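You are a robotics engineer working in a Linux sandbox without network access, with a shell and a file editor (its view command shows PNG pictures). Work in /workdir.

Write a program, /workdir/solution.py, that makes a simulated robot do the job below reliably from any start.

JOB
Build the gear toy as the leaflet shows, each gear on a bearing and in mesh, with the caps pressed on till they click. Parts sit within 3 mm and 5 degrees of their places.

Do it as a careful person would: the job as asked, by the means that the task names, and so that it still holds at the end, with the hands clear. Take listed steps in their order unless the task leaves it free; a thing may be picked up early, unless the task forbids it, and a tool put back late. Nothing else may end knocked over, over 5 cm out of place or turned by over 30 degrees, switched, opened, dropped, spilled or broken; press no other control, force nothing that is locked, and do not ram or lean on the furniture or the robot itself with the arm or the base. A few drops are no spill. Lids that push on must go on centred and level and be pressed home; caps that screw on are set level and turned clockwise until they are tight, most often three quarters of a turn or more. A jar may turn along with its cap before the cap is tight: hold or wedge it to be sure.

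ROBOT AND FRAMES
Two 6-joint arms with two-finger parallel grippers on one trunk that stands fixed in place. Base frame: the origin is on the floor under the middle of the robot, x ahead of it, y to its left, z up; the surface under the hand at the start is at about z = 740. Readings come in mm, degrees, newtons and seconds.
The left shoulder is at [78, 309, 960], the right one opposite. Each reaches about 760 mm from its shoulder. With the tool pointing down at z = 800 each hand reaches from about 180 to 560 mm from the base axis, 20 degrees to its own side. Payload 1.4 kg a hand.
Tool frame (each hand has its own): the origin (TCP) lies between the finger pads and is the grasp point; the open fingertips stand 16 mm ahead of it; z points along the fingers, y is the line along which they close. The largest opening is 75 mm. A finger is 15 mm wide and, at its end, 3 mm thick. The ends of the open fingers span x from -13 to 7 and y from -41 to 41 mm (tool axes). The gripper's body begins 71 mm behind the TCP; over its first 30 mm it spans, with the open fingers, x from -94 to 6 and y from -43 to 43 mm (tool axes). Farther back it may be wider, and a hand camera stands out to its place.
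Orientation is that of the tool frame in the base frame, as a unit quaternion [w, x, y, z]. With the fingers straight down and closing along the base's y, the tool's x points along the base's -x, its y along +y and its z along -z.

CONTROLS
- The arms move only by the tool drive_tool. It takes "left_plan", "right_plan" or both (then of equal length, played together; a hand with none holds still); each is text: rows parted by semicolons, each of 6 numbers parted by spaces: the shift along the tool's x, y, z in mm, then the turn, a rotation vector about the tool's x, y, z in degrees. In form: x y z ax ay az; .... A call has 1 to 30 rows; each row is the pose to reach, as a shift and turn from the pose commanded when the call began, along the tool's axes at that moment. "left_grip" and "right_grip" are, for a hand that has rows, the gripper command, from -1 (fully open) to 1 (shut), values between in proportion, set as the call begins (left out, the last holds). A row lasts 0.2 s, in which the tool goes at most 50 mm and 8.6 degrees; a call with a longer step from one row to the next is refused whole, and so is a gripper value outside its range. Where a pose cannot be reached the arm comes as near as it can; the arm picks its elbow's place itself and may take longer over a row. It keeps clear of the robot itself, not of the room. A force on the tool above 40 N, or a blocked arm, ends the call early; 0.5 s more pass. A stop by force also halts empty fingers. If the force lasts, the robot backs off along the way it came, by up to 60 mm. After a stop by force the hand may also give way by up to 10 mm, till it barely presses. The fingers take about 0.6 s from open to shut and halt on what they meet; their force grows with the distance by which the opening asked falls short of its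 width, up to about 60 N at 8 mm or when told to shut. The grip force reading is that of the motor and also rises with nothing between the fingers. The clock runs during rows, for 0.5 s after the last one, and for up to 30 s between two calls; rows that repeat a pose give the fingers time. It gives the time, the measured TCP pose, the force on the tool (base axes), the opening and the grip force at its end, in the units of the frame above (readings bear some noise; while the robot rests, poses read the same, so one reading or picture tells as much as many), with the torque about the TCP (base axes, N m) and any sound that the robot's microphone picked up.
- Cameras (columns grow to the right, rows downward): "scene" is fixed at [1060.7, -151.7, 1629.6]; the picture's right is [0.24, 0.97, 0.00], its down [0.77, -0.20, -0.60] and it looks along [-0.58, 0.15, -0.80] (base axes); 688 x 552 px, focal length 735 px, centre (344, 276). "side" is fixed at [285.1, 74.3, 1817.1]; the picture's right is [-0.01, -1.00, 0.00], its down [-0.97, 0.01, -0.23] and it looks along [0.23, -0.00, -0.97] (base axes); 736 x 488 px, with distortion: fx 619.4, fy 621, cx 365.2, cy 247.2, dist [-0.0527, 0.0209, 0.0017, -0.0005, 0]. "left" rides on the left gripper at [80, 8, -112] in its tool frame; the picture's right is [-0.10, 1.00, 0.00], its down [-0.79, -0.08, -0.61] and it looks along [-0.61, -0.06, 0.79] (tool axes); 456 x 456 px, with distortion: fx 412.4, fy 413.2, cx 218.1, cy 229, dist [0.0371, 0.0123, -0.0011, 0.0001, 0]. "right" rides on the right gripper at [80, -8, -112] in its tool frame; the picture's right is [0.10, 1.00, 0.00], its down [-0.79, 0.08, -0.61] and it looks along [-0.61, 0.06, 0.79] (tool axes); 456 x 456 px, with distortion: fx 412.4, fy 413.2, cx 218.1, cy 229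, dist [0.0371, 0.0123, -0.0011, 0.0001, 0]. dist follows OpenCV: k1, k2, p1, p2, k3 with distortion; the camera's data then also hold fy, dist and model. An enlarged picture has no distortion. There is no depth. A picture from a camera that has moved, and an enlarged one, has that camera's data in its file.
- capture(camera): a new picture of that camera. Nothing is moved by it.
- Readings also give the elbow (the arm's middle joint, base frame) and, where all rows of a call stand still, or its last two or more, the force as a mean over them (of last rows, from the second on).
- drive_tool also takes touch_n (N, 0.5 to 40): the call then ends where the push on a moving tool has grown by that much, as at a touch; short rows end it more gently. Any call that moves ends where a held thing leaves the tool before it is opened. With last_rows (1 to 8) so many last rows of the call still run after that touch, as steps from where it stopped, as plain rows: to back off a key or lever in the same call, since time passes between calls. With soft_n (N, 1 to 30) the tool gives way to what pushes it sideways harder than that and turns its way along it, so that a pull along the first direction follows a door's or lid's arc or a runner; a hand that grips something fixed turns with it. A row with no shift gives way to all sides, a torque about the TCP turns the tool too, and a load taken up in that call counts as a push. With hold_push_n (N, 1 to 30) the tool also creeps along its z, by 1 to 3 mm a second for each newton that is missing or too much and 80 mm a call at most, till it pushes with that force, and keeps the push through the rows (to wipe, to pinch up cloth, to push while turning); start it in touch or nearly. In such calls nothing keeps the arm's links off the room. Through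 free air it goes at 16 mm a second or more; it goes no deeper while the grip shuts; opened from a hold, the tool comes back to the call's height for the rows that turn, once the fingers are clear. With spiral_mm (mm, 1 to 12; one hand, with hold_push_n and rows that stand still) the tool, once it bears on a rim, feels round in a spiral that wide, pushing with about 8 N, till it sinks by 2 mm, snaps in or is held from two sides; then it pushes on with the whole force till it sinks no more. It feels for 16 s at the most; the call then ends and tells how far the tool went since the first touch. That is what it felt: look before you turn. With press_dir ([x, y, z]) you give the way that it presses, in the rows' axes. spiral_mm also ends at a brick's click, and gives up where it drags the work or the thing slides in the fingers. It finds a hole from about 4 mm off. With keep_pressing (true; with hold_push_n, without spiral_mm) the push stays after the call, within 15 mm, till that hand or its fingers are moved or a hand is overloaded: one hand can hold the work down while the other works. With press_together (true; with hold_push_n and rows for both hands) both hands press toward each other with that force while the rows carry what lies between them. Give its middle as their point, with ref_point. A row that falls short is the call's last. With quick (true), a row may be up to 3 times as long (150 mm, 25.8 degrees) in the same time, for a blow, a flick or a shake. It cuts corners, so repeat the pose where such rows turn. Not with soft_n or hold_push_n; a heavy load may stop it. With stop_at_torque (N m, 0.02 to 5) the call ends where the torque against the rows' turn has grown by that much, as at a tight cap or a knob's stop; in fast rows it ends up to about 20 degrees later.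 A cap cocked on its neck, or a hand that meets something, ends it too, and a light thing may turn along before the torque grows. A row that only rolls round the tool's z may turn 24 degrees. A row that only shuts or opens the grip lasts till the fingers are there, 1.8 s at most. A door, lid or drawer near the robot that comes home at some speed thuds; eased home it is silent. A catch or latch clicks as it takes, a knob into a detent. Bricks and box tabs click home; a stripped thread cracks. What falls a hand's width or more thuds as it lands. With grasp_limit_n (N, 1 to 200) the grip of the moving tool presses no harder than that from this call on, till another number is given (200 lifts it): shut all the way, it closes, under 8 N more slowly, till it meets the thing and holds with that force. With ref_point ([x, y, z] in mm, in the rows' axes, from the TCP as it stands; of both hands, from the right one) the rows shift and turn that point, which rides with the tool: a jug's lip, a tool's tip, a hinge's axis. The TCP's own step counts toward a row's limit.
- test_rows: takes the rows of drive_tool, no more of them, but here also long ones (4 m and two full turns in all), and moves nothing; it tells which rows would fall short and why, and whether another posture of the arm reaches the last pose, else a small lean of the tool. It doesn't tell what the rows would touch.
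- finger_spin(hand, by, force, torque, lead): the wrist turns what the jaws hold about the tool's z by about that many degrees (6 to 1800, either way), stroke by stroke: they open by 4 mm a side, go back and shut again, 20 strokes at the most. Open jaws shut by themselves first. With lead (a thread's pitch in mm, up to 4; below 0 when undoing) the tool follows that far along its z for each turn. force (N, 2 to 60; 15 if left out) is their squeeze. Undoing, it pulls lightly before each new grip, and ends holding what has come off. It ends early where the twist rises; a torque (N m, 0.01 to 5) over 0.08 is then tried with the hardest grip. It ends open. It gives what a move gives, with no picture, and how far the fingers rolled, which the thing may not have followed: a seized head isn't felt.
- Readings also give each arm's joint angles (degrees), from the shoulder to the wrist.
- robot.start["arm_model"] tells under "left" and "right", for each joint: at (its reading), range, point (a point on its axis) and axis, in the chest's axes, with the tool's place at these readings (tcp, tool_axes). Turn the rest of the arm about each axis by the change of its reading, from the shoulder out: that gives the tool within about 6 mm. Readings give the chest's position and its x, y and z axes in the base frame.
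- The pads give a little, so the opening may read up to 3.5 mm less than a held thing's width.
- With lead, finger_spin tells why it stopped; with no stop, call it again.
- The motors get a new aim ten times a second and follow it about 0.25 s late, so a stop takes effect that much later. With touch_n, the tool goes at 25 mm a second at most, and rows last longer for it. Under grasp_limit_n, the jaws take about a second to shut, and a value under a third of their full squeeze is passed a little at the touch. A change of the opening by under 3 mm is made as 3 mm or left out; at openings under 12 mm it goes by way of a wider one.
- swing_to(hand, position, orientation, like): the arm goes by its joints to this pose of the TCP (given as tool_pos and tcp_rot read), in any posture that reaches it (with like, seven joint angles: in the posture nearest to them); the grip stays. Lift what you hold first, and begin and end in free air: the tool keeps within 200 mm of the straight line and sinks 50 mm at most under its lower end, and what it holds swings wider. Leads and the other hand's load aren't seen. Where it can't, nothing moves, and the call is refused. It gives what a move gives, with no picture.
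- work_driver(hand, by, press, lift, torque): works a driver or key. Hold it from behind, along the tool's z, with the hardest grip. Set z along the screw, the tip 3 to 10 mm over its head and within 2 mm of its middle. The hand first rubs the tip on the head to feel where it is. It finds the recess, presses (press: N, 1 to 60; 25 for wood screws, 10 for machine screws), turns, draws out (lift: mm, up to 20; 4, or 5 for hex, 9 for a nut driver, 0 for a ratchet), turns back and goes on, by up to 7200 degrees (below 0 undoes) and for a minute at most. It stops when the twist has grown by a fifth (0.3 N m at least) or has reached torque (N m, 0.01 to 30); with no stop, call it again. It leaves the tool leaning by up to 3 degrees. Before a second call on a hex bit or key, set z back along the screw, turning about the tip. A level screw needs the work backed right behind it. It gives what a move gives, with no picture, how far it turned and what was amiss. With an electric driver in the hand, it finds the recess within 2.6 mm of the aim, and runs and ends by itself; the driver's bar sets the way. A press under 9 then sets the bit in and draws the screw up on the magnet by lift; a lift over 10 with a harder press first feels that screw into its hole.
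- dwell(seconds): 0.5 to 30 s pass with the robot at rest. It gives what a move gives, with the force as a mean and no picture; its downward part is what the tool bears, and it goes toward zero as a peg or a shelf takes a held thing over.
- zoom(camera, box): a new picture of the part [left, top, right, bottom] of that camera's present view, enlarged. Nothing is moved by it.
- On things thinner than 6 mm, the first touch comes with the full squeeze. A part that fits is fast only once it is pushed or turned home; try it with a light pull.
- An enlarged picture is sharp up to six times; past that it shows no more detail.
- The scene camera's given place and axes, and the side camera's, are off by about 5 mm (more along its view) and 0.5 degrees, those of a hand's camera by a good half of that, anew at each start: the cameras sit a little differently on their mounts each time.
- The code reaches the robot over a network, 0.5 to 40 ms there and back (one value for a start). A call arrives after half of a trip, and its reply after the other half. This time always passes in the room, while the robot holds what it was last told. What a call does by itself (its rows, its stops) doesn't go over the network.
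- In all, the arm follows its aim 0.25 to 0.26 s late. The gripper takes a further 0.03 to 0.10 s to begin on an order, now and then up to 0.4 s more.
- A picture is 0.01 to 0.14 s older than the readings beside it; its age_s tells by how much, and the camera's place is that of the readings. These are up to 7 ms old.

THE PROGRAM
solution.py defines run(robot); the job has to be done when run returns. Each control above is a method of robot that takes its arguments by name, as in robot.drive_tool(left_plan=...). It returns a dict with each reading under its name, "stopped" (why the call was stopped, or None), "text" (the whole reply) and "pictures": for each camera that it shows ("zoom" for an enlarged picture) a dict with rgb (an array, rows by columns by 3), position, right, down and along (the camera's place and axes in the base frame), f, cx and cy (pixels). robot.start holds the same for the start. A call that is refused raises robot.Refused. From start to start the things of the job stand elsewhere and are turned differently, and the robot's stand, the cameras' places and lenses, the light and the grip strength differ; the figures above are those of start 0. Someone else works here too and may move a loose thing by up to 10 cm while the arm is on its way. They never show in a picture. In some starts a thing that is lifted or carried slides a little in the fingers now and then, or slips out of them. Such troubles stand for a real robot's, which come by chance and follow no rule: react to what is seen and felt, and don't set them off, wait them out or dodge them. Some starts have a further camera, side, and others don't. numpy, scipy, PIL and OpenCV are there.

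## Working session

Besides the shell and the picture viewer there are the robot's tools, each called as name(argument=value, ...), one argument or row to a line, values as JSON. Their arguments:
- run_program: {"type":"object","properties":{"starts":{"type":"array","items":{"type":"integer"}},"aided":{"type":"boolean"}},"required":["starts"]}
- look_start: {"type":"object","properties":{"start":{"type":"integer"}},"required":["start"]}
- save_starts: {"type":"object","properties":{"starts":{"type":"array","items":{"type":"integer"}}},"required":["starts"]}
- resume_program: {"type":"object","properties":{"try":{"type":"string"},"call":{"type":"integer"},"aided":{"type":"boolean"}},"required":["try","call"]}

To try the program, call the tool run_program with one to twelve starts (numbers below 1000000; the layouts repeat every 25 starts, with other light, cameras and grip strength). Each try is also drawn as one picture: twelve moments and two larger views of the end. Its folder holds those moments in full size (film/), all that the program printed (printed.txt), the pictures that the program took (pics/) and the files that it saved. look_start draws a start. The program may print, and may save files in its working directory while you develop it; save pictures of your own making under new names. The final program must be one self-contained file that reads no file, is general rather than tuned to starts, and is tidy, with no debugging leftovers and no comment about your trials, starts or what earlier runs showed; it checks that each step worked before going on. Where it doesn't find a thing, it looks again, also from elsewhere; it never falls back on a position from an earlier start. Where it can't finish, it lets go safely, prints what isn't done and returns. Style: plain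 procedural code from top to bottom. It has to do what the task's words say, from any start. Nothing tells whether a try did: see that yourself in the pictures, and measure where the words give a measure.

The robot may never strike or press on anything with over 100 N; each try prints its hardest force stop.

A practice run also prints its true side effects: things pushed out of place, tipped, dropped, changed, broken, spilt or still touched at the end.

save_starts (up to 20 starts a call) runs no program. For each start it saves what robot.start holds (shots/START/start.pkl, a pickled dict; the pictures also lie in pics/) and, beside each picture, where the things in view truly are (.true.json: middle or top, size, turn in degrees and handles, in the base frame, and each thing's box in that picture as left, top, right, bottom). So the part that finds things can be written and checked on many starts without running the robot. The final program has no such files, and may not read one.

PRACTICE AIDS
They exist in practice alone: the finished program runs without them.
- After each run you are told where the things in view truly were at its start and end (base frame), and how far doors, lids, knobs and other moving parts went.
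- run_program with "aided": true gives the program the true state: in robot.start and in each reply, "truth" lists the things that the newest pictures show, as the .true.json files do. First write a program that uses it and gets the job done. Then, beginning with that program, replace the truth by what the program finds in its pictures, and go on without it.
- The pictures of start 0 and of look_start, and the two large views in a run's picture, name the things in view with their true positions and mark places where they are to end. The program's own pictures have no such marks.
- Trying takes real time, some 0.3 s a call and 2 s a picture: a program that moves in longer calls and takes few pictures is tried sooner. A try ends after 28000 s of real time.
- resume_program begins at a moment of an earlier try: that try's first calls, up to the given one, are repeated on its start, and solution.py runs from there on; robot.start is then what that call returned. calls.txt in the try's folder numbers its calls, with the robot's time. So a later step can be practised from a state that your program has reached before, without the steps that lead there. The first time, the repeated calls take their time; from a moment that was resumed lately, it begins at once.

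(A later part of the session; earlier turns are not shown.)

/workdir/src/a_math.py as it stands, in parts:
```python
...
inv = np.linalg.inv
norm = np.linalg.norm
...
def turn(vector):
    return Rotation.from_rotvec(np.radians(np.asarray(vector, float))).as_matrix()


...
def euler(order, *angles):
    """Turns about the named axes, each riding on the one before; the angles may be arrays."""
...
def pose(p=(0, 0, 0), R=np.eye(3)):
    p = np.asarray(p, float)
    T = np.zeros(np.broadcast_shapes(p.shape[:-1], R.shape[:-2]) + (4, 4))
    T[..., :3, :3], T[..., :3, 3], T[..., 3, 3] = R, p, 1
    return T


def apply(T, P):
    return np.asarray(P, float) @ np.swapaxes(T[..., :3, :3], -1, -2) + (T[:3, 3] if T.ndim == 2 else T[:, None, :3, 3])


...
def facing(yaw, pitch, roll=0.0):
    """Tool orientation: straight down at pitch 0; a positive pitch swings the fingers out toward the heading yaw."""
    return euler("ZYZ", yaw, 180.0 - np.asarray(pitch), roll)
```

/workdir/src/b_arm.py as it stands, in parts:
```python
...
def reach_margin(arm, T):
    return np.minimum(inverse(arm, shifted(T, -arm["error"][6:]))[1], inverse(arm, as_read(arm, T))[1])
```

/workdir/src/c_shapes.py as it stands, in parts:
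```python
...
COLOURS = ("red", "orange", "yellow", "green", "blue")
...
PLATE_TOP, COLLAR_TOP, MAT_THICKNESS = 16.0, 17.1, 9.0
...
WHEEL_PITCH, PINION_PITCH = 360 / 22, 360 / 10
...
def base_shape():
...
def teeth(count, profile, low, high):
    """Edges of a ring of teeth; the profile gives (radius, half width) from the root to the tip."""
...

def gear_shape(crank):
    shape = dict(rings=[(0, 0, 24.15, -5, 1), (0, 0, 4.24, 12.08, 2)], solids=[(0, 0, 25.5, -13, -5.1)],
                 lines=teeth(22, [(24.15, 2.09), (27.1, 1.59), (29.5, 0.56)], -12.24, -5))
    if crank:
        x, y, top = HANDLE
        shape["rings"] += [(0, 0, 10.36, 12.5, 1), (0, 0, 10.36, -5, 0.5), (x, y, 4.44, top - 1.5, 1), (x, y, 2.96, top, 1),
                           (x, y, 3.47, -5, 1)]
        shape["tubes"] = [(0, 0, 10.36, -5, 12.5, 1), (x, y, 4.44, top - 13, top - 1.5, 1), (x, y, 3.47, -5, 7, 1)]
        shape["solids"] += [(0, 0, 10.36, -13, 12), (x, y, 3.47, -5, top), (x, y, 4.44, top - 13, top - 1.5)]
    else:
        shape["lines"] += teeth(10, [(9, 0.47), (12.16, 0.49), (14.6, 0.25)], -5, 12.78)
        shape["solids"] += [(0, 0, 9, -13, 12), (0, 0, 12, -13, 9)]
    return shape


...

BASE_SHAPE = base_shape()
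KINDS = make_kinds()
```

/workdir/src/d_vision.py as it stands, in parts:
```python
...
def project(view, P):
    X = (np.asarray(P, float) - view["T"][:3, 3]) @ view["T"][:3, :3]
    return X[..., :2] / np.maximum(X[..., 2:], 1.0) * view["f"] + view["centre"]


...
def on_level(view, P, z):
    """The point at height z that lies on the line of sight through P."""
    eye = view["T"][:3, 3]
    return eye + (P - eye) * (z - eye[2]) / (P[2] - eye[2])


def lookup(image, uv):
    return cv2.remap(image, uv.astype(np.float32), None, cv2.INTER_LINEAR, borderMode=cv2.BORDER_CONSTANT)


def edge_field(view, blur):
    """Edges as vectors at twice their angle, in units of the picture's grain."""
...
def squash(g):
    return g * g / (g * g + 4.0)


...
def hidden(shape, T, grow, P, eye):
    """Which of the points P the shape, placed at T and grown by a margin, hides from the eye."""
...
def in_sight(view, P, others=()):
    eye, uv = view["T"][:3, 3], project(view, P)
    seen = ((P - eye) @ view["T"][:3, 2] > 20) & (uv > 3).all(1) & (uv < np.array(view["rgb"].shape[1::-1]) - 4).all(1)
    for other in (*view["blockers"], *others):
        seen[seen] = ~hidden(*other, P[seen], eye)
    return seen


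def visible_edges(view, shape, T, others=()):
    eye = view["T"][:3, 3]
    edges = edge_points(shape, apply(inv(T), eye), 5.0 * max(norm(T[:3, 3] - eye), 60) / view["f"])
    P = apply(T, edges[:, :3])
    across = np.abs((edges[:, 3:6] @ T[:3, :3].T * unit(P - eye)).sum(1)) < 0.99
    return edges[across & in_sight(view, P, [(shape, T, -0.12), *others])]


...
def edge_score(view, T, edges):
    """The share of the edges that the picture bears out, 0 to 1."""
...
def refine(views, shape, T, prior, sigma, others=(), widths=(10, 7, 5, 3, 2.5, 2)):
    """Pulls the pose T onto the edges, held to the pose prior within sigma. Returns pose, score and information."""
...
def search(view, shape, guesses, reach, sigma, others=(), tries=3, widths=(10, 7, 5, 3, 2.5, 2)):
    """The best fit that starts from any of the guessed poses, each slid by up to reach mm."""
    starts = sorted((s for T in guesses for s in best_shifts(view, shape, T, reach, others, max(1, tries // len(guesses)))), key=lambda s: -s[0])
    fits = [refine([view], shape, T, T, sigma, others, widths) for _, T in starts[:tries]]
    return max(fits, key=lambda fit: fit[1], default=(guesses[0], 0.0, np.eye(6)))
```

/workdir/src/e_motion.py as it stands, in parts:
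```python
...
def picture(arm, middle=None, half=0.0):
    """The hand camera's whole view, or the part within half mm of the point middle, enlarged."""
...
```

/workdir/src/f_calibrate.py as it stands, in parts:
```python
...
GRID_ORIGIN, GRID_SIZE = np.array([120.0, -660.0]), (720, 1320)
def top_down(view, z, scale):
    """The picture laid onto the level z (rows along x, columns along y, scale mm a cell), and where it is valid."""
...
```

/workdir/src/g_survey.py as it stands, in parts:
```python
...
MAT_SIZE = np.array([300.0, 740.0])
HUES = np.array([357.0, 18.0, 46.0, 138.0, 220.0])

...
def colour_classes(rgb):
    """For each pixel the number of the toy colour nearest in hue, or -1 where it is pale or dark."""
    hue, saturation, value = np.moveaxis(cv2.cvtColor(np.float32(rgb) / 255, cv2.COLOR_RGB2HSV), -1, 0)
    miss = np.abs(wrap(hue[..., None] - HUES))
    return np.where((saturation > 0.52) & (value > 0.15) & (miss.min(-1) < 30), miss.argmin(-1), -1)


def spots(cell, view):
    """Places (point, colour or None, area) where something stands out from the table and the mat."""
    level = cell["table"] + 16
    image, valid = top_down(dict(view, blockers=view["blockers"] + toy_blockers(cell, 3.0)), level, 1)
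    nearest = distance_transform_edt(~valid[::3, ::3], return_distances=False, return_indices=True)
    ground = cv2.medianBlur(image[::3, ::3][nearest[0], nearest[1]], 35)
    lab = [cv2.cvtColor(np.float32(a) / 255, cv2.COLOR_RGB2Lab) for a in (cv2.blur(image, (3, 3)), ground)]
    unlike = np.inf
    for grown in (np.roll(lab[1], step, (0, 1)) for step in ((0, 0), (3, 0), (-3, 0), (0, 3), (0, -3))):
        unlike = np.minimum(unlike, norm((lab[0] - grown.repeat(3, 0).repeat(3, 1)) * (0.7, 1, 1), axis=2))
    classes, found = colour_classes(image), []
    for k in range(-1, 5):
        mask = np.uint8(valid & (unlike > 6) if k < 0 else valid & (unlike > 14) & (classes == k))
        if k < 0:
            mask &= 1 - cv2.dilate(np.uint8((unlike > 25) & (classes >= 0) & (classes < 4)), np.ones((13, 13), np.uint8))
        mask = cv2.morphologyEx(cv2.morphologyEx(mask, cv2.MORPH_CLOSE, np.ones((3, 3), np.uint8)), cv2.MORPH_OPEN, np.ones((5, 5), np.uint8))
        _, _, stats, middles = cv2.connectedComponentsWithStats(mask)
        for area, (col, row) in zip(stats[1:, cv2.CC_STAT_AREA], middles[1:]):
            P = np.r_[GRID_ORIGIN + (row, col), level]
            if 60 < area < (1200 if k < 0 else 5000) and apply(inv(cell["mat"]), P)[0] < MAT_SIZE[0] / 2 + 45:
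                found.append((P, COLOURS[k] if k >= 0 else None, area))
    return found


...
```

View /workdir/m1.png

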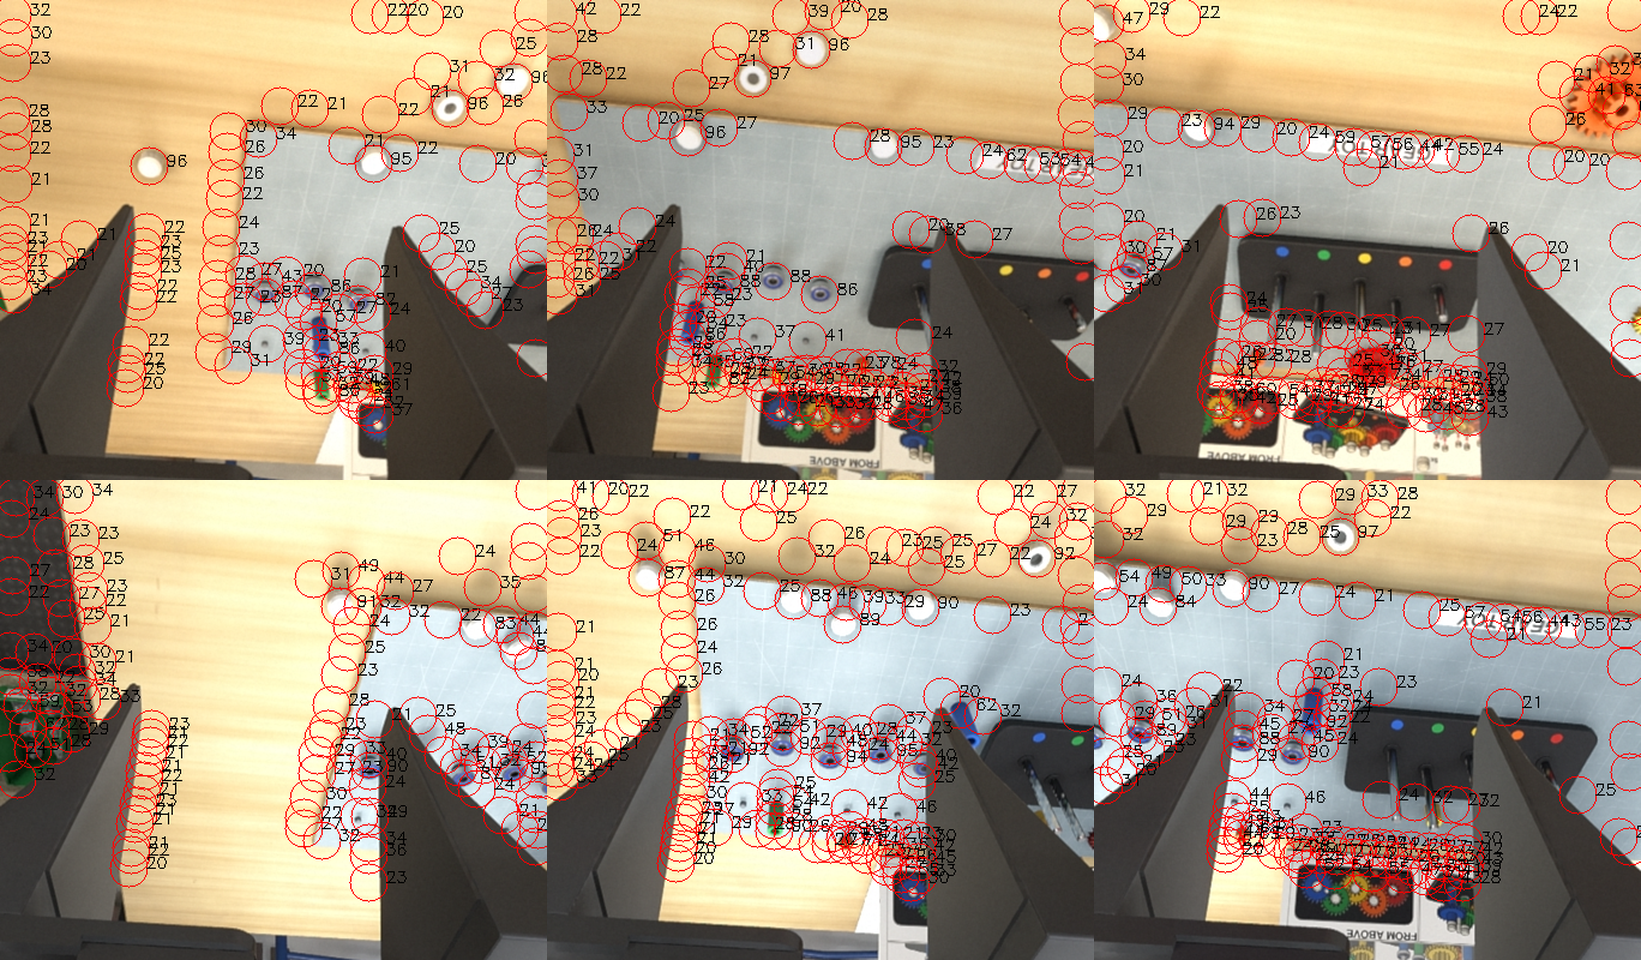

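```bash
cd /workdir && python3 - <<'EOF'
import re
s=open('src/g_survey.py').read()
i=s.index('def spots(')
s=s[:i]+'''def floor_at(cell, P):
    inside = (np.abs(apply(inv(cell["mat"]), P)[..., :2]) < MAT_SIZE / 2).all(-1)
    return cell["table"] + MAT_THICKNESS * inside


def toy_blockers(cell, grow):
    return [(BASE_SHAPE, cell["base"], grow)] + [(part["shape"], cell["base"] @ part["seat"], grow) for part in cell["fitted"]]


def blockers_near(cell, part, P):
    """The toy and the other loose parts that could hide something at P."""
    loose = [(other["shape"], other["T"], 1.0) for other in cell["loose"] if other is not part and norm(other["T"][:3, 3] - P) < 130]
    return loose + (toy_blockers(cell, 1.0) if norm(cell["base"][:3, 3] - P) < 280 else [])


def roundness(image, radius):
    """For each cell: the share of a circle round it along which the image has an edge."""
    field = edge_field(dict(rgb=image, fields={}), 0.9)
    size = norm(field, axis=2, keepdims=True) + 1e-6
    field = field / size * squash(size)
    u, v = np.meshgrid(*[np.arange(-14.0, 15.0)] * 2)
    ring, angle = np.exp(-(np.hypot(u, v) - radius) ** 2), 2 * np.arctan2(v, u)
    return sum(cv2.filter2D(field[..., k], -1, np.float32(ring * wave(angle) / ring.sum())) for k, wave in enumerate((np.cos, np.sin)))


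def spots(cell, view):
    """Places where something coloured or round shows, each with the kinds of part that it could be."""
    level = cell["table"] + 18
    image, valid = top_down(dict(view, blockers=view["blockers"] + toy_blockers(cell, 2.0)), level, 1)
    nearest = distance_transform_edt(~valid[::3, ::3], return_distances=False, return_indices=True)
    ground = cv2.medianBlur(image[::3, ::3][nearest[0], nearest[1]], 41).repeat(3, 0).repeat(3, 1)
    lab, ground = (cv2.cvtColor(np.float32(a) / 255, cv2.COLOR_RGB2Lab) for a in (cv2.blur(image, (3, 3)), ground))
    classes, found = np.where(valid & (norm(lab - ground, axis=2) > 18), colour_classes(image), -1), []
    for k, colour in enumerate(COLOURS):
        mask = cv2.morphologyEx(np.uint8(classes == k), cv2.MORPH_CLOSE, np.ones((3, 3), np.uint8))
        _, _, stats, middles = cv2.connectedComponentsWithStats(cv2.morphologyEx(mask, cv2.MORPH_OPEN, np.ones((5, 5), np.uint8)))
        for area, (col, row) in zip(stats[1:, cv2.CC_STAT_AREA], middles[1:]):
            names = [colour + " gear"] * int(area > 1100) + [colour + " spacer"] * int(k > 0 and area < 1700) + ["bearing"] * int(k == 4 and area < 400)
            if names and 70 < area < 6000:
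                found.append((area, row, col, names))
    score = np.maximum(roundness(image, 8.5), roundness(image, 10.5)) * valid
    for row, col in zip(*np.nonzero((score > 0.66) & (score == cv2.dilate(score, np.ones((21, 21), np.uint8))))):
        found.append((score[row, col], row, col, ["cap", "bearing"]))
    found = [(np.r_[GRID_ORIGIN + (row, col), level], names) for _, row, col, names in sorted(found, key=lambda f: -f[0])]
    return [(P, names) for P, names in found if apply(inv(cell["mat"]), P)[0] < MAT_SIZE[0] / 2 + 40]


def half_height(kind, axis):
    """How far a part whose axis points this way reaches below its middle."""
    rise = np.abs(axis[..., 2])
    return kind["height"] / 2 * rise + kind["radius"] * np.sqrt(np.maximum(1 - rise ** 2, 0))


def on_floor(cell, view, kind, P, R):
    """The pose on the line of sight through P at which a part that is turned by R rests on the mat or the table."""
    lift = half_height(kind, R[:, 2]) + (PEG_HEIGHT if kind["sort"] == "bearing" else 0)
    P = on_level(view, P, cell["table"] + MAT_THICKNESS / 2 + lift)
    return pose(on_level(view, P, floor_at(cell, P) + lift), R)


def likeness(view, kind, T, others):
    """How well the colours where the part would show agree with its kind and its way up, 0 to 1."""
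    def sample(radius, z):
        P = apply(T, euler("Z", np.arange(0, 360, 20)) @ (radius, 0, z))
        P = P[in_sight(view, P, others)]
        return lookup(view["rgb"], project(view, P)[None]) if len(P) else np.zeros((1, 1, 3), np.uint8)

    end = np.sign((view["T"][:3, 3] - T[:3, 3]) @ T[:3, 2]) * kind["height"] / 2
    if kind["sort"] == "bearing":
        seal = sample(7.4, end).astype(float)
        return np.mean(seal[..., 2] > 1.25 * seal[..., 0] + 5) * np.mean(colour_classes(sample(10, end)) < 0)
    if kind["sort"] == "cap":
        face, middle = sample(5.8, end).astype(float), sample(1.5, end).astype(float)
        pale = np.mean((face.min(2) > 0.72 * face.max(2)) & (face.max(2) > 0.4 * np.percentile(view["rgb"].max(2), 80)))
        return pale * (1.0 if (middle.mean() < 0.8 * face.mean()) == (end < 0) else 0.7)
    rings = [(21, -5), (23, -9)] if kind["sort"] == "gear" else [(6, end), (6, 0), (6, -end)]
    return np.mean(np.concatenate([colour_classes(sample(*ring))[0] for ring in rings]) == COLOURS.index(kind["colour"]))


def turn_gear(view, kind, T, sigma, others):
    """Of the turns at which a gear's wheel looks the same, the one at which its pinion or handle fits too."""
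    turns = T @ pose(R=euler("Z", np.arange(22 if kind["crank"] else 11) * WHEEL_PITCH))
    T = max(turns, key=lambda T: edge_score(view, T, visible_edges(view, kind["shape"], T, others)))
    return refine([view], kind["shape"], T, T, sigma, others, (4, 3, 2.5, 2))


def fit_loose(cell, view, kind, P, others):
    """The best of the ways in which a part of this kind could rest near P: (merit, pose)."""
    ways = [([np.eye(3)], (10, 10, 4, 3, 3, 0.1))]
    if kind["sort"] == "gear":
        tilts = [np.eye(3)]
        if np.ptp(floor_at(cell, P + euler("Z", np.arange(0, 360, 45)) @ (45, 0, 0))):
            tilts += [cell["mat"][:3, :3] @ turn(v) for v in ((13, 0, 0), (-13, 0, 0), (0, 13, 0), (0, -13, 0))]
        ways = [(tilt @ euler("Z", np.arange(4) * WHEEL_PITCH / 4), (10, 10, 5, 6, 6, 6)) for tilt in tilts]
    elif kind["sort"] == "spacer":
        ways += [(euler("ZY", np.arange(0, 180, 12), 90), (10, 10, 4, 5, 5, 10))]
    elif kind["sort"] == "cap":
        ways += [([euler("X", 180)], ways[0][1]), (euler("ZY", np.arange(0, 360, 20), 90), (10, 10, 4, 5, 5, 10))]
    fits = []
    for turns, sigma in ways:
        shape = WHEEL_SHAPE if kind["sort"] == "gear" else kind["shape"]
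        T = search(view, shape, [on_floor(cell, view, kind, P, R) for R in turns], 10 + kind["radius"] / 2, sigma, others, 2 + len(turns) // 6)[0]
        T = on_floor(cell, view, kind, T[:3, 3], T[:3, :3])
        T, score, _ = refine([view], shape, T, T, sigma, others, (5, 3, 2.5, 2))
        if kind["sort"] == "gear":
            T, score, _ = turn_gear(view, kind, T, sigma, others)
        shown = len(visible_edges(view, shape, T, others)) / max(len(visible_edges(dict(view, blockers=[]), shape, T)), 1)
        fits.append((score * likeness(view, kind, T, others) * min(1.0, shown / 0.7), T))
    return max(fits, key=lambda fit: fit[0])


def identify(cell, view, P, names):
    others = blockers_near(cell, None, P)
    (merit, T), name = max(((fit_loose(cell, view, KINDS[name], P, others), name) for name in names), key=lambda fit: fit[0][0])
    return dict(KINDS[name], T=T, merit=merit)


def take_stock(cell, arm):
    """Adds to the list of loose parts those that the hand's camera sees from where it is."""
    view = picture(arm)
    eye = view["T"][:3, 3]
    for P, names in spots(cell, view):
        behind = (eye + 1.2 * (P - eye))[None]
        if any(hidden(part["shape"], part["T"], 3.0, behind, eye)[0] for part in cell["loose"] if part["merit"] > SURE):
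            continue
        part = identify(cell, picture(arm, P, 50 if "gear" in names[0] else 38), P, names)
        rivals = [other for other in cell["loose"] if norm(other["T"][:3, 3] - part["T"][:3, 3]) < 15 or (part["colour"] and other["name"] == part["name"])]
        used = part["colour"] and any(other["name"] == part["name"] for other in cell["fitted"])
        if not used and part["merit"] > max([LIKELY] + [other["merit"] for other in rivals]):
            cell["loose"] = [other for other in cell["loose"] if not any(other is rival for rival in rivals)] + [part]


def lookouts(cell, x, ys):
    """Arms and poses from which the camera looks over the table, starting at the given places."""
    found = []
    for y in ys:
        arm = cell["arms"]["left" if y > 0 else "right"]
        poses = pose((x, y, cell["table"] + 250), facing(0, np.arange(5, 40, 5)))
        found += [(arm, T) for T in poses[reach_margin(arm, poses) > 6][:1]]
    return found


def missing(cell):
    counts = [(name, (5 if not kind["colour"] else 1) - sum(part["name"] == name for part in cell["fitted"] + cell["loose"])) for name, kind in KINDS.items()]
    return [name for name, count in counts if count > 0]


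def survey(cell, near=None):
    """Looks over the table till all parts are known, first round the point near if one is given."""
    places = lookouts(cell, 320, (-420, -250, -80, 80, 250, 420)) + lookouts(cell, 230, (335, 165, -165, -335))
    places += lookouts(cell, 400, (-500, -335, -165, -1, 165, 335, 500))
    if near is not None:
        places.sort(key=lambda place: norm(place[1][:2, 3] + (140, 0) - near[:2]))
    for count, (arm, T) in enumerate(places):
        if not missing(cell) and (near is not None or count >= 6):
            break
        take_over(cell, arm)
        travel(cell, arm, T, 75.0)
        take_stock(cell, arm)


'''
s=s.replace('HUES = np.array','PEG_HEIGHT = 8.0\nLIKELY, SURE = 0.3, 0.5\nHUES = np.array')
open('src/g_survey.py','w').write(s)
s=open('src/c_shapes.py').read()
s=s.replace('''def gear_shape(crank):
    shape = dict(rings=[(0, 0, 24.15, -5, 1), (0, 0, 4.24, 12.08, 2)], solids=[(0, 0, 25.5, -13, -5.1)],
                 lines=teeth(22, [(24.15, 2.09), (27.1, 1.59), (29.5, 0.56)], -12.24, -5))
''','''def wheel_shape():
    return dict(rings=[(0, 0, 24.15, -5, 1), (0, 0, 4.24, 12.08, 2)], solids=[(0, 0, 25.5, -13, -5.1), (0, 0, 9, -13, 12)],
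                lines=teeth(22, [(24.15, 2.09), (27.1, 1.59), (29.5, 0.56)], -12.24, -5))


def gear_shape(crank):
    shape = wheel_shape()
''').replace('shape["solids"] += [(0, 0, 9, -13, 12), (0, 0, 12, -13, 9)]','shape["solids"] += [(0, 0, 12, -13, 9)]').replace('BASE_SHAPE = base_shape()','BASE_SHAPE, WHEEL_SHAPE = base_shape(), wheel_shape()')
open('src/c_shapes.py','w').write(s)
EOF
python3 - <<'EOF'
import json,glob
for n in range(13):
    f=glob.glob(f'/workdir/shots/{n}/pics/*scene.true.json')
    if not f: continue
    th=json.load(open(f[0]))['things']
    b=[t for t in th if 'base' in t['name']][0]
    print(n,b['centre'][:2],b['yaw'],[(t['name'][:6].strip(),round(t['centre'][0]),round(t['centre'][1]-b['centre'][1])) for t in th if abs(t['centre'][1]-b['centre'][1])<190 and t is not b and 'skate' not in t['name']])
EOF
```

```text
0 [560.0, -14.0] 91.0 [('double', 569, 168), ('axle s', 638, 50), ('axle s', 679, -2), ('axle c', 418, -130)]
1 [542.0, 99.0] -90.0 [('double', 650, 141), ('axle s', 662, -2), ('double', 489, 184), ('axle s', 629, -129), ('axle c', 349, -148)]
2 [540.0, 0.0] -90.0 [('double', 647, 149), ('axle s', 620, -182), ('double', 492, 177), ('axle s', 642, 0), ('axle c', 475, -155)]
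3 [540.0, 50.0] -90.0 [('double', 615, 180), ('axle s', 613, 79), ('double', 333, 183), ('axle s', 624, -179), ('axle c', 340, -181)]
4 [540.0, -50.0] -90.0 [('double', 665, 30), ('axle s', 665, -98), ('double', 349, 159)]
5 [605.0, -119.0] 77.0 [('double', 647, 184), ('axle s', 602, -154), ('axle s', 655, -185), ('axle c', 402, -123)]
6 [540.0, 0.0] -90.0 [('double', 657, 169), ('axle s', 638, 23), ('axle s', 669, -92), ('axle c', 431, -172)]
7 [540.0, 50.0] -90.0 [('double', 647, 20), ('axle s', 678, -51), ('axle s', 503, -132)]
8 [596.0, -8.0] 113.0 [('axle s', 670, -181), ('double', 446, 167), ('axle c', 308, -176)]
9 [540.0, 50.0] -90.0 [('double', 640, 84), ('axle s', 620, -13), ('axle s', 488, -144), ('axle c', 353, -133)]
10 [540.0, 0.0] -90.0 [('axle s', 620, -48), ('double', 459, 160), ('axle s', 668, -64), ('axle c', 424, -150)]
11 [540.0, -50.0] -90.0 [('double', 664, 78), ('axle s', 689, -144), ('axle s', 647, -26)]
12 [540.0, 50.0] -90.0 [('double', 659, 61), ('axle s', 671, -79), ('double', 426, 182), ('axle s', 667, -188)]
```

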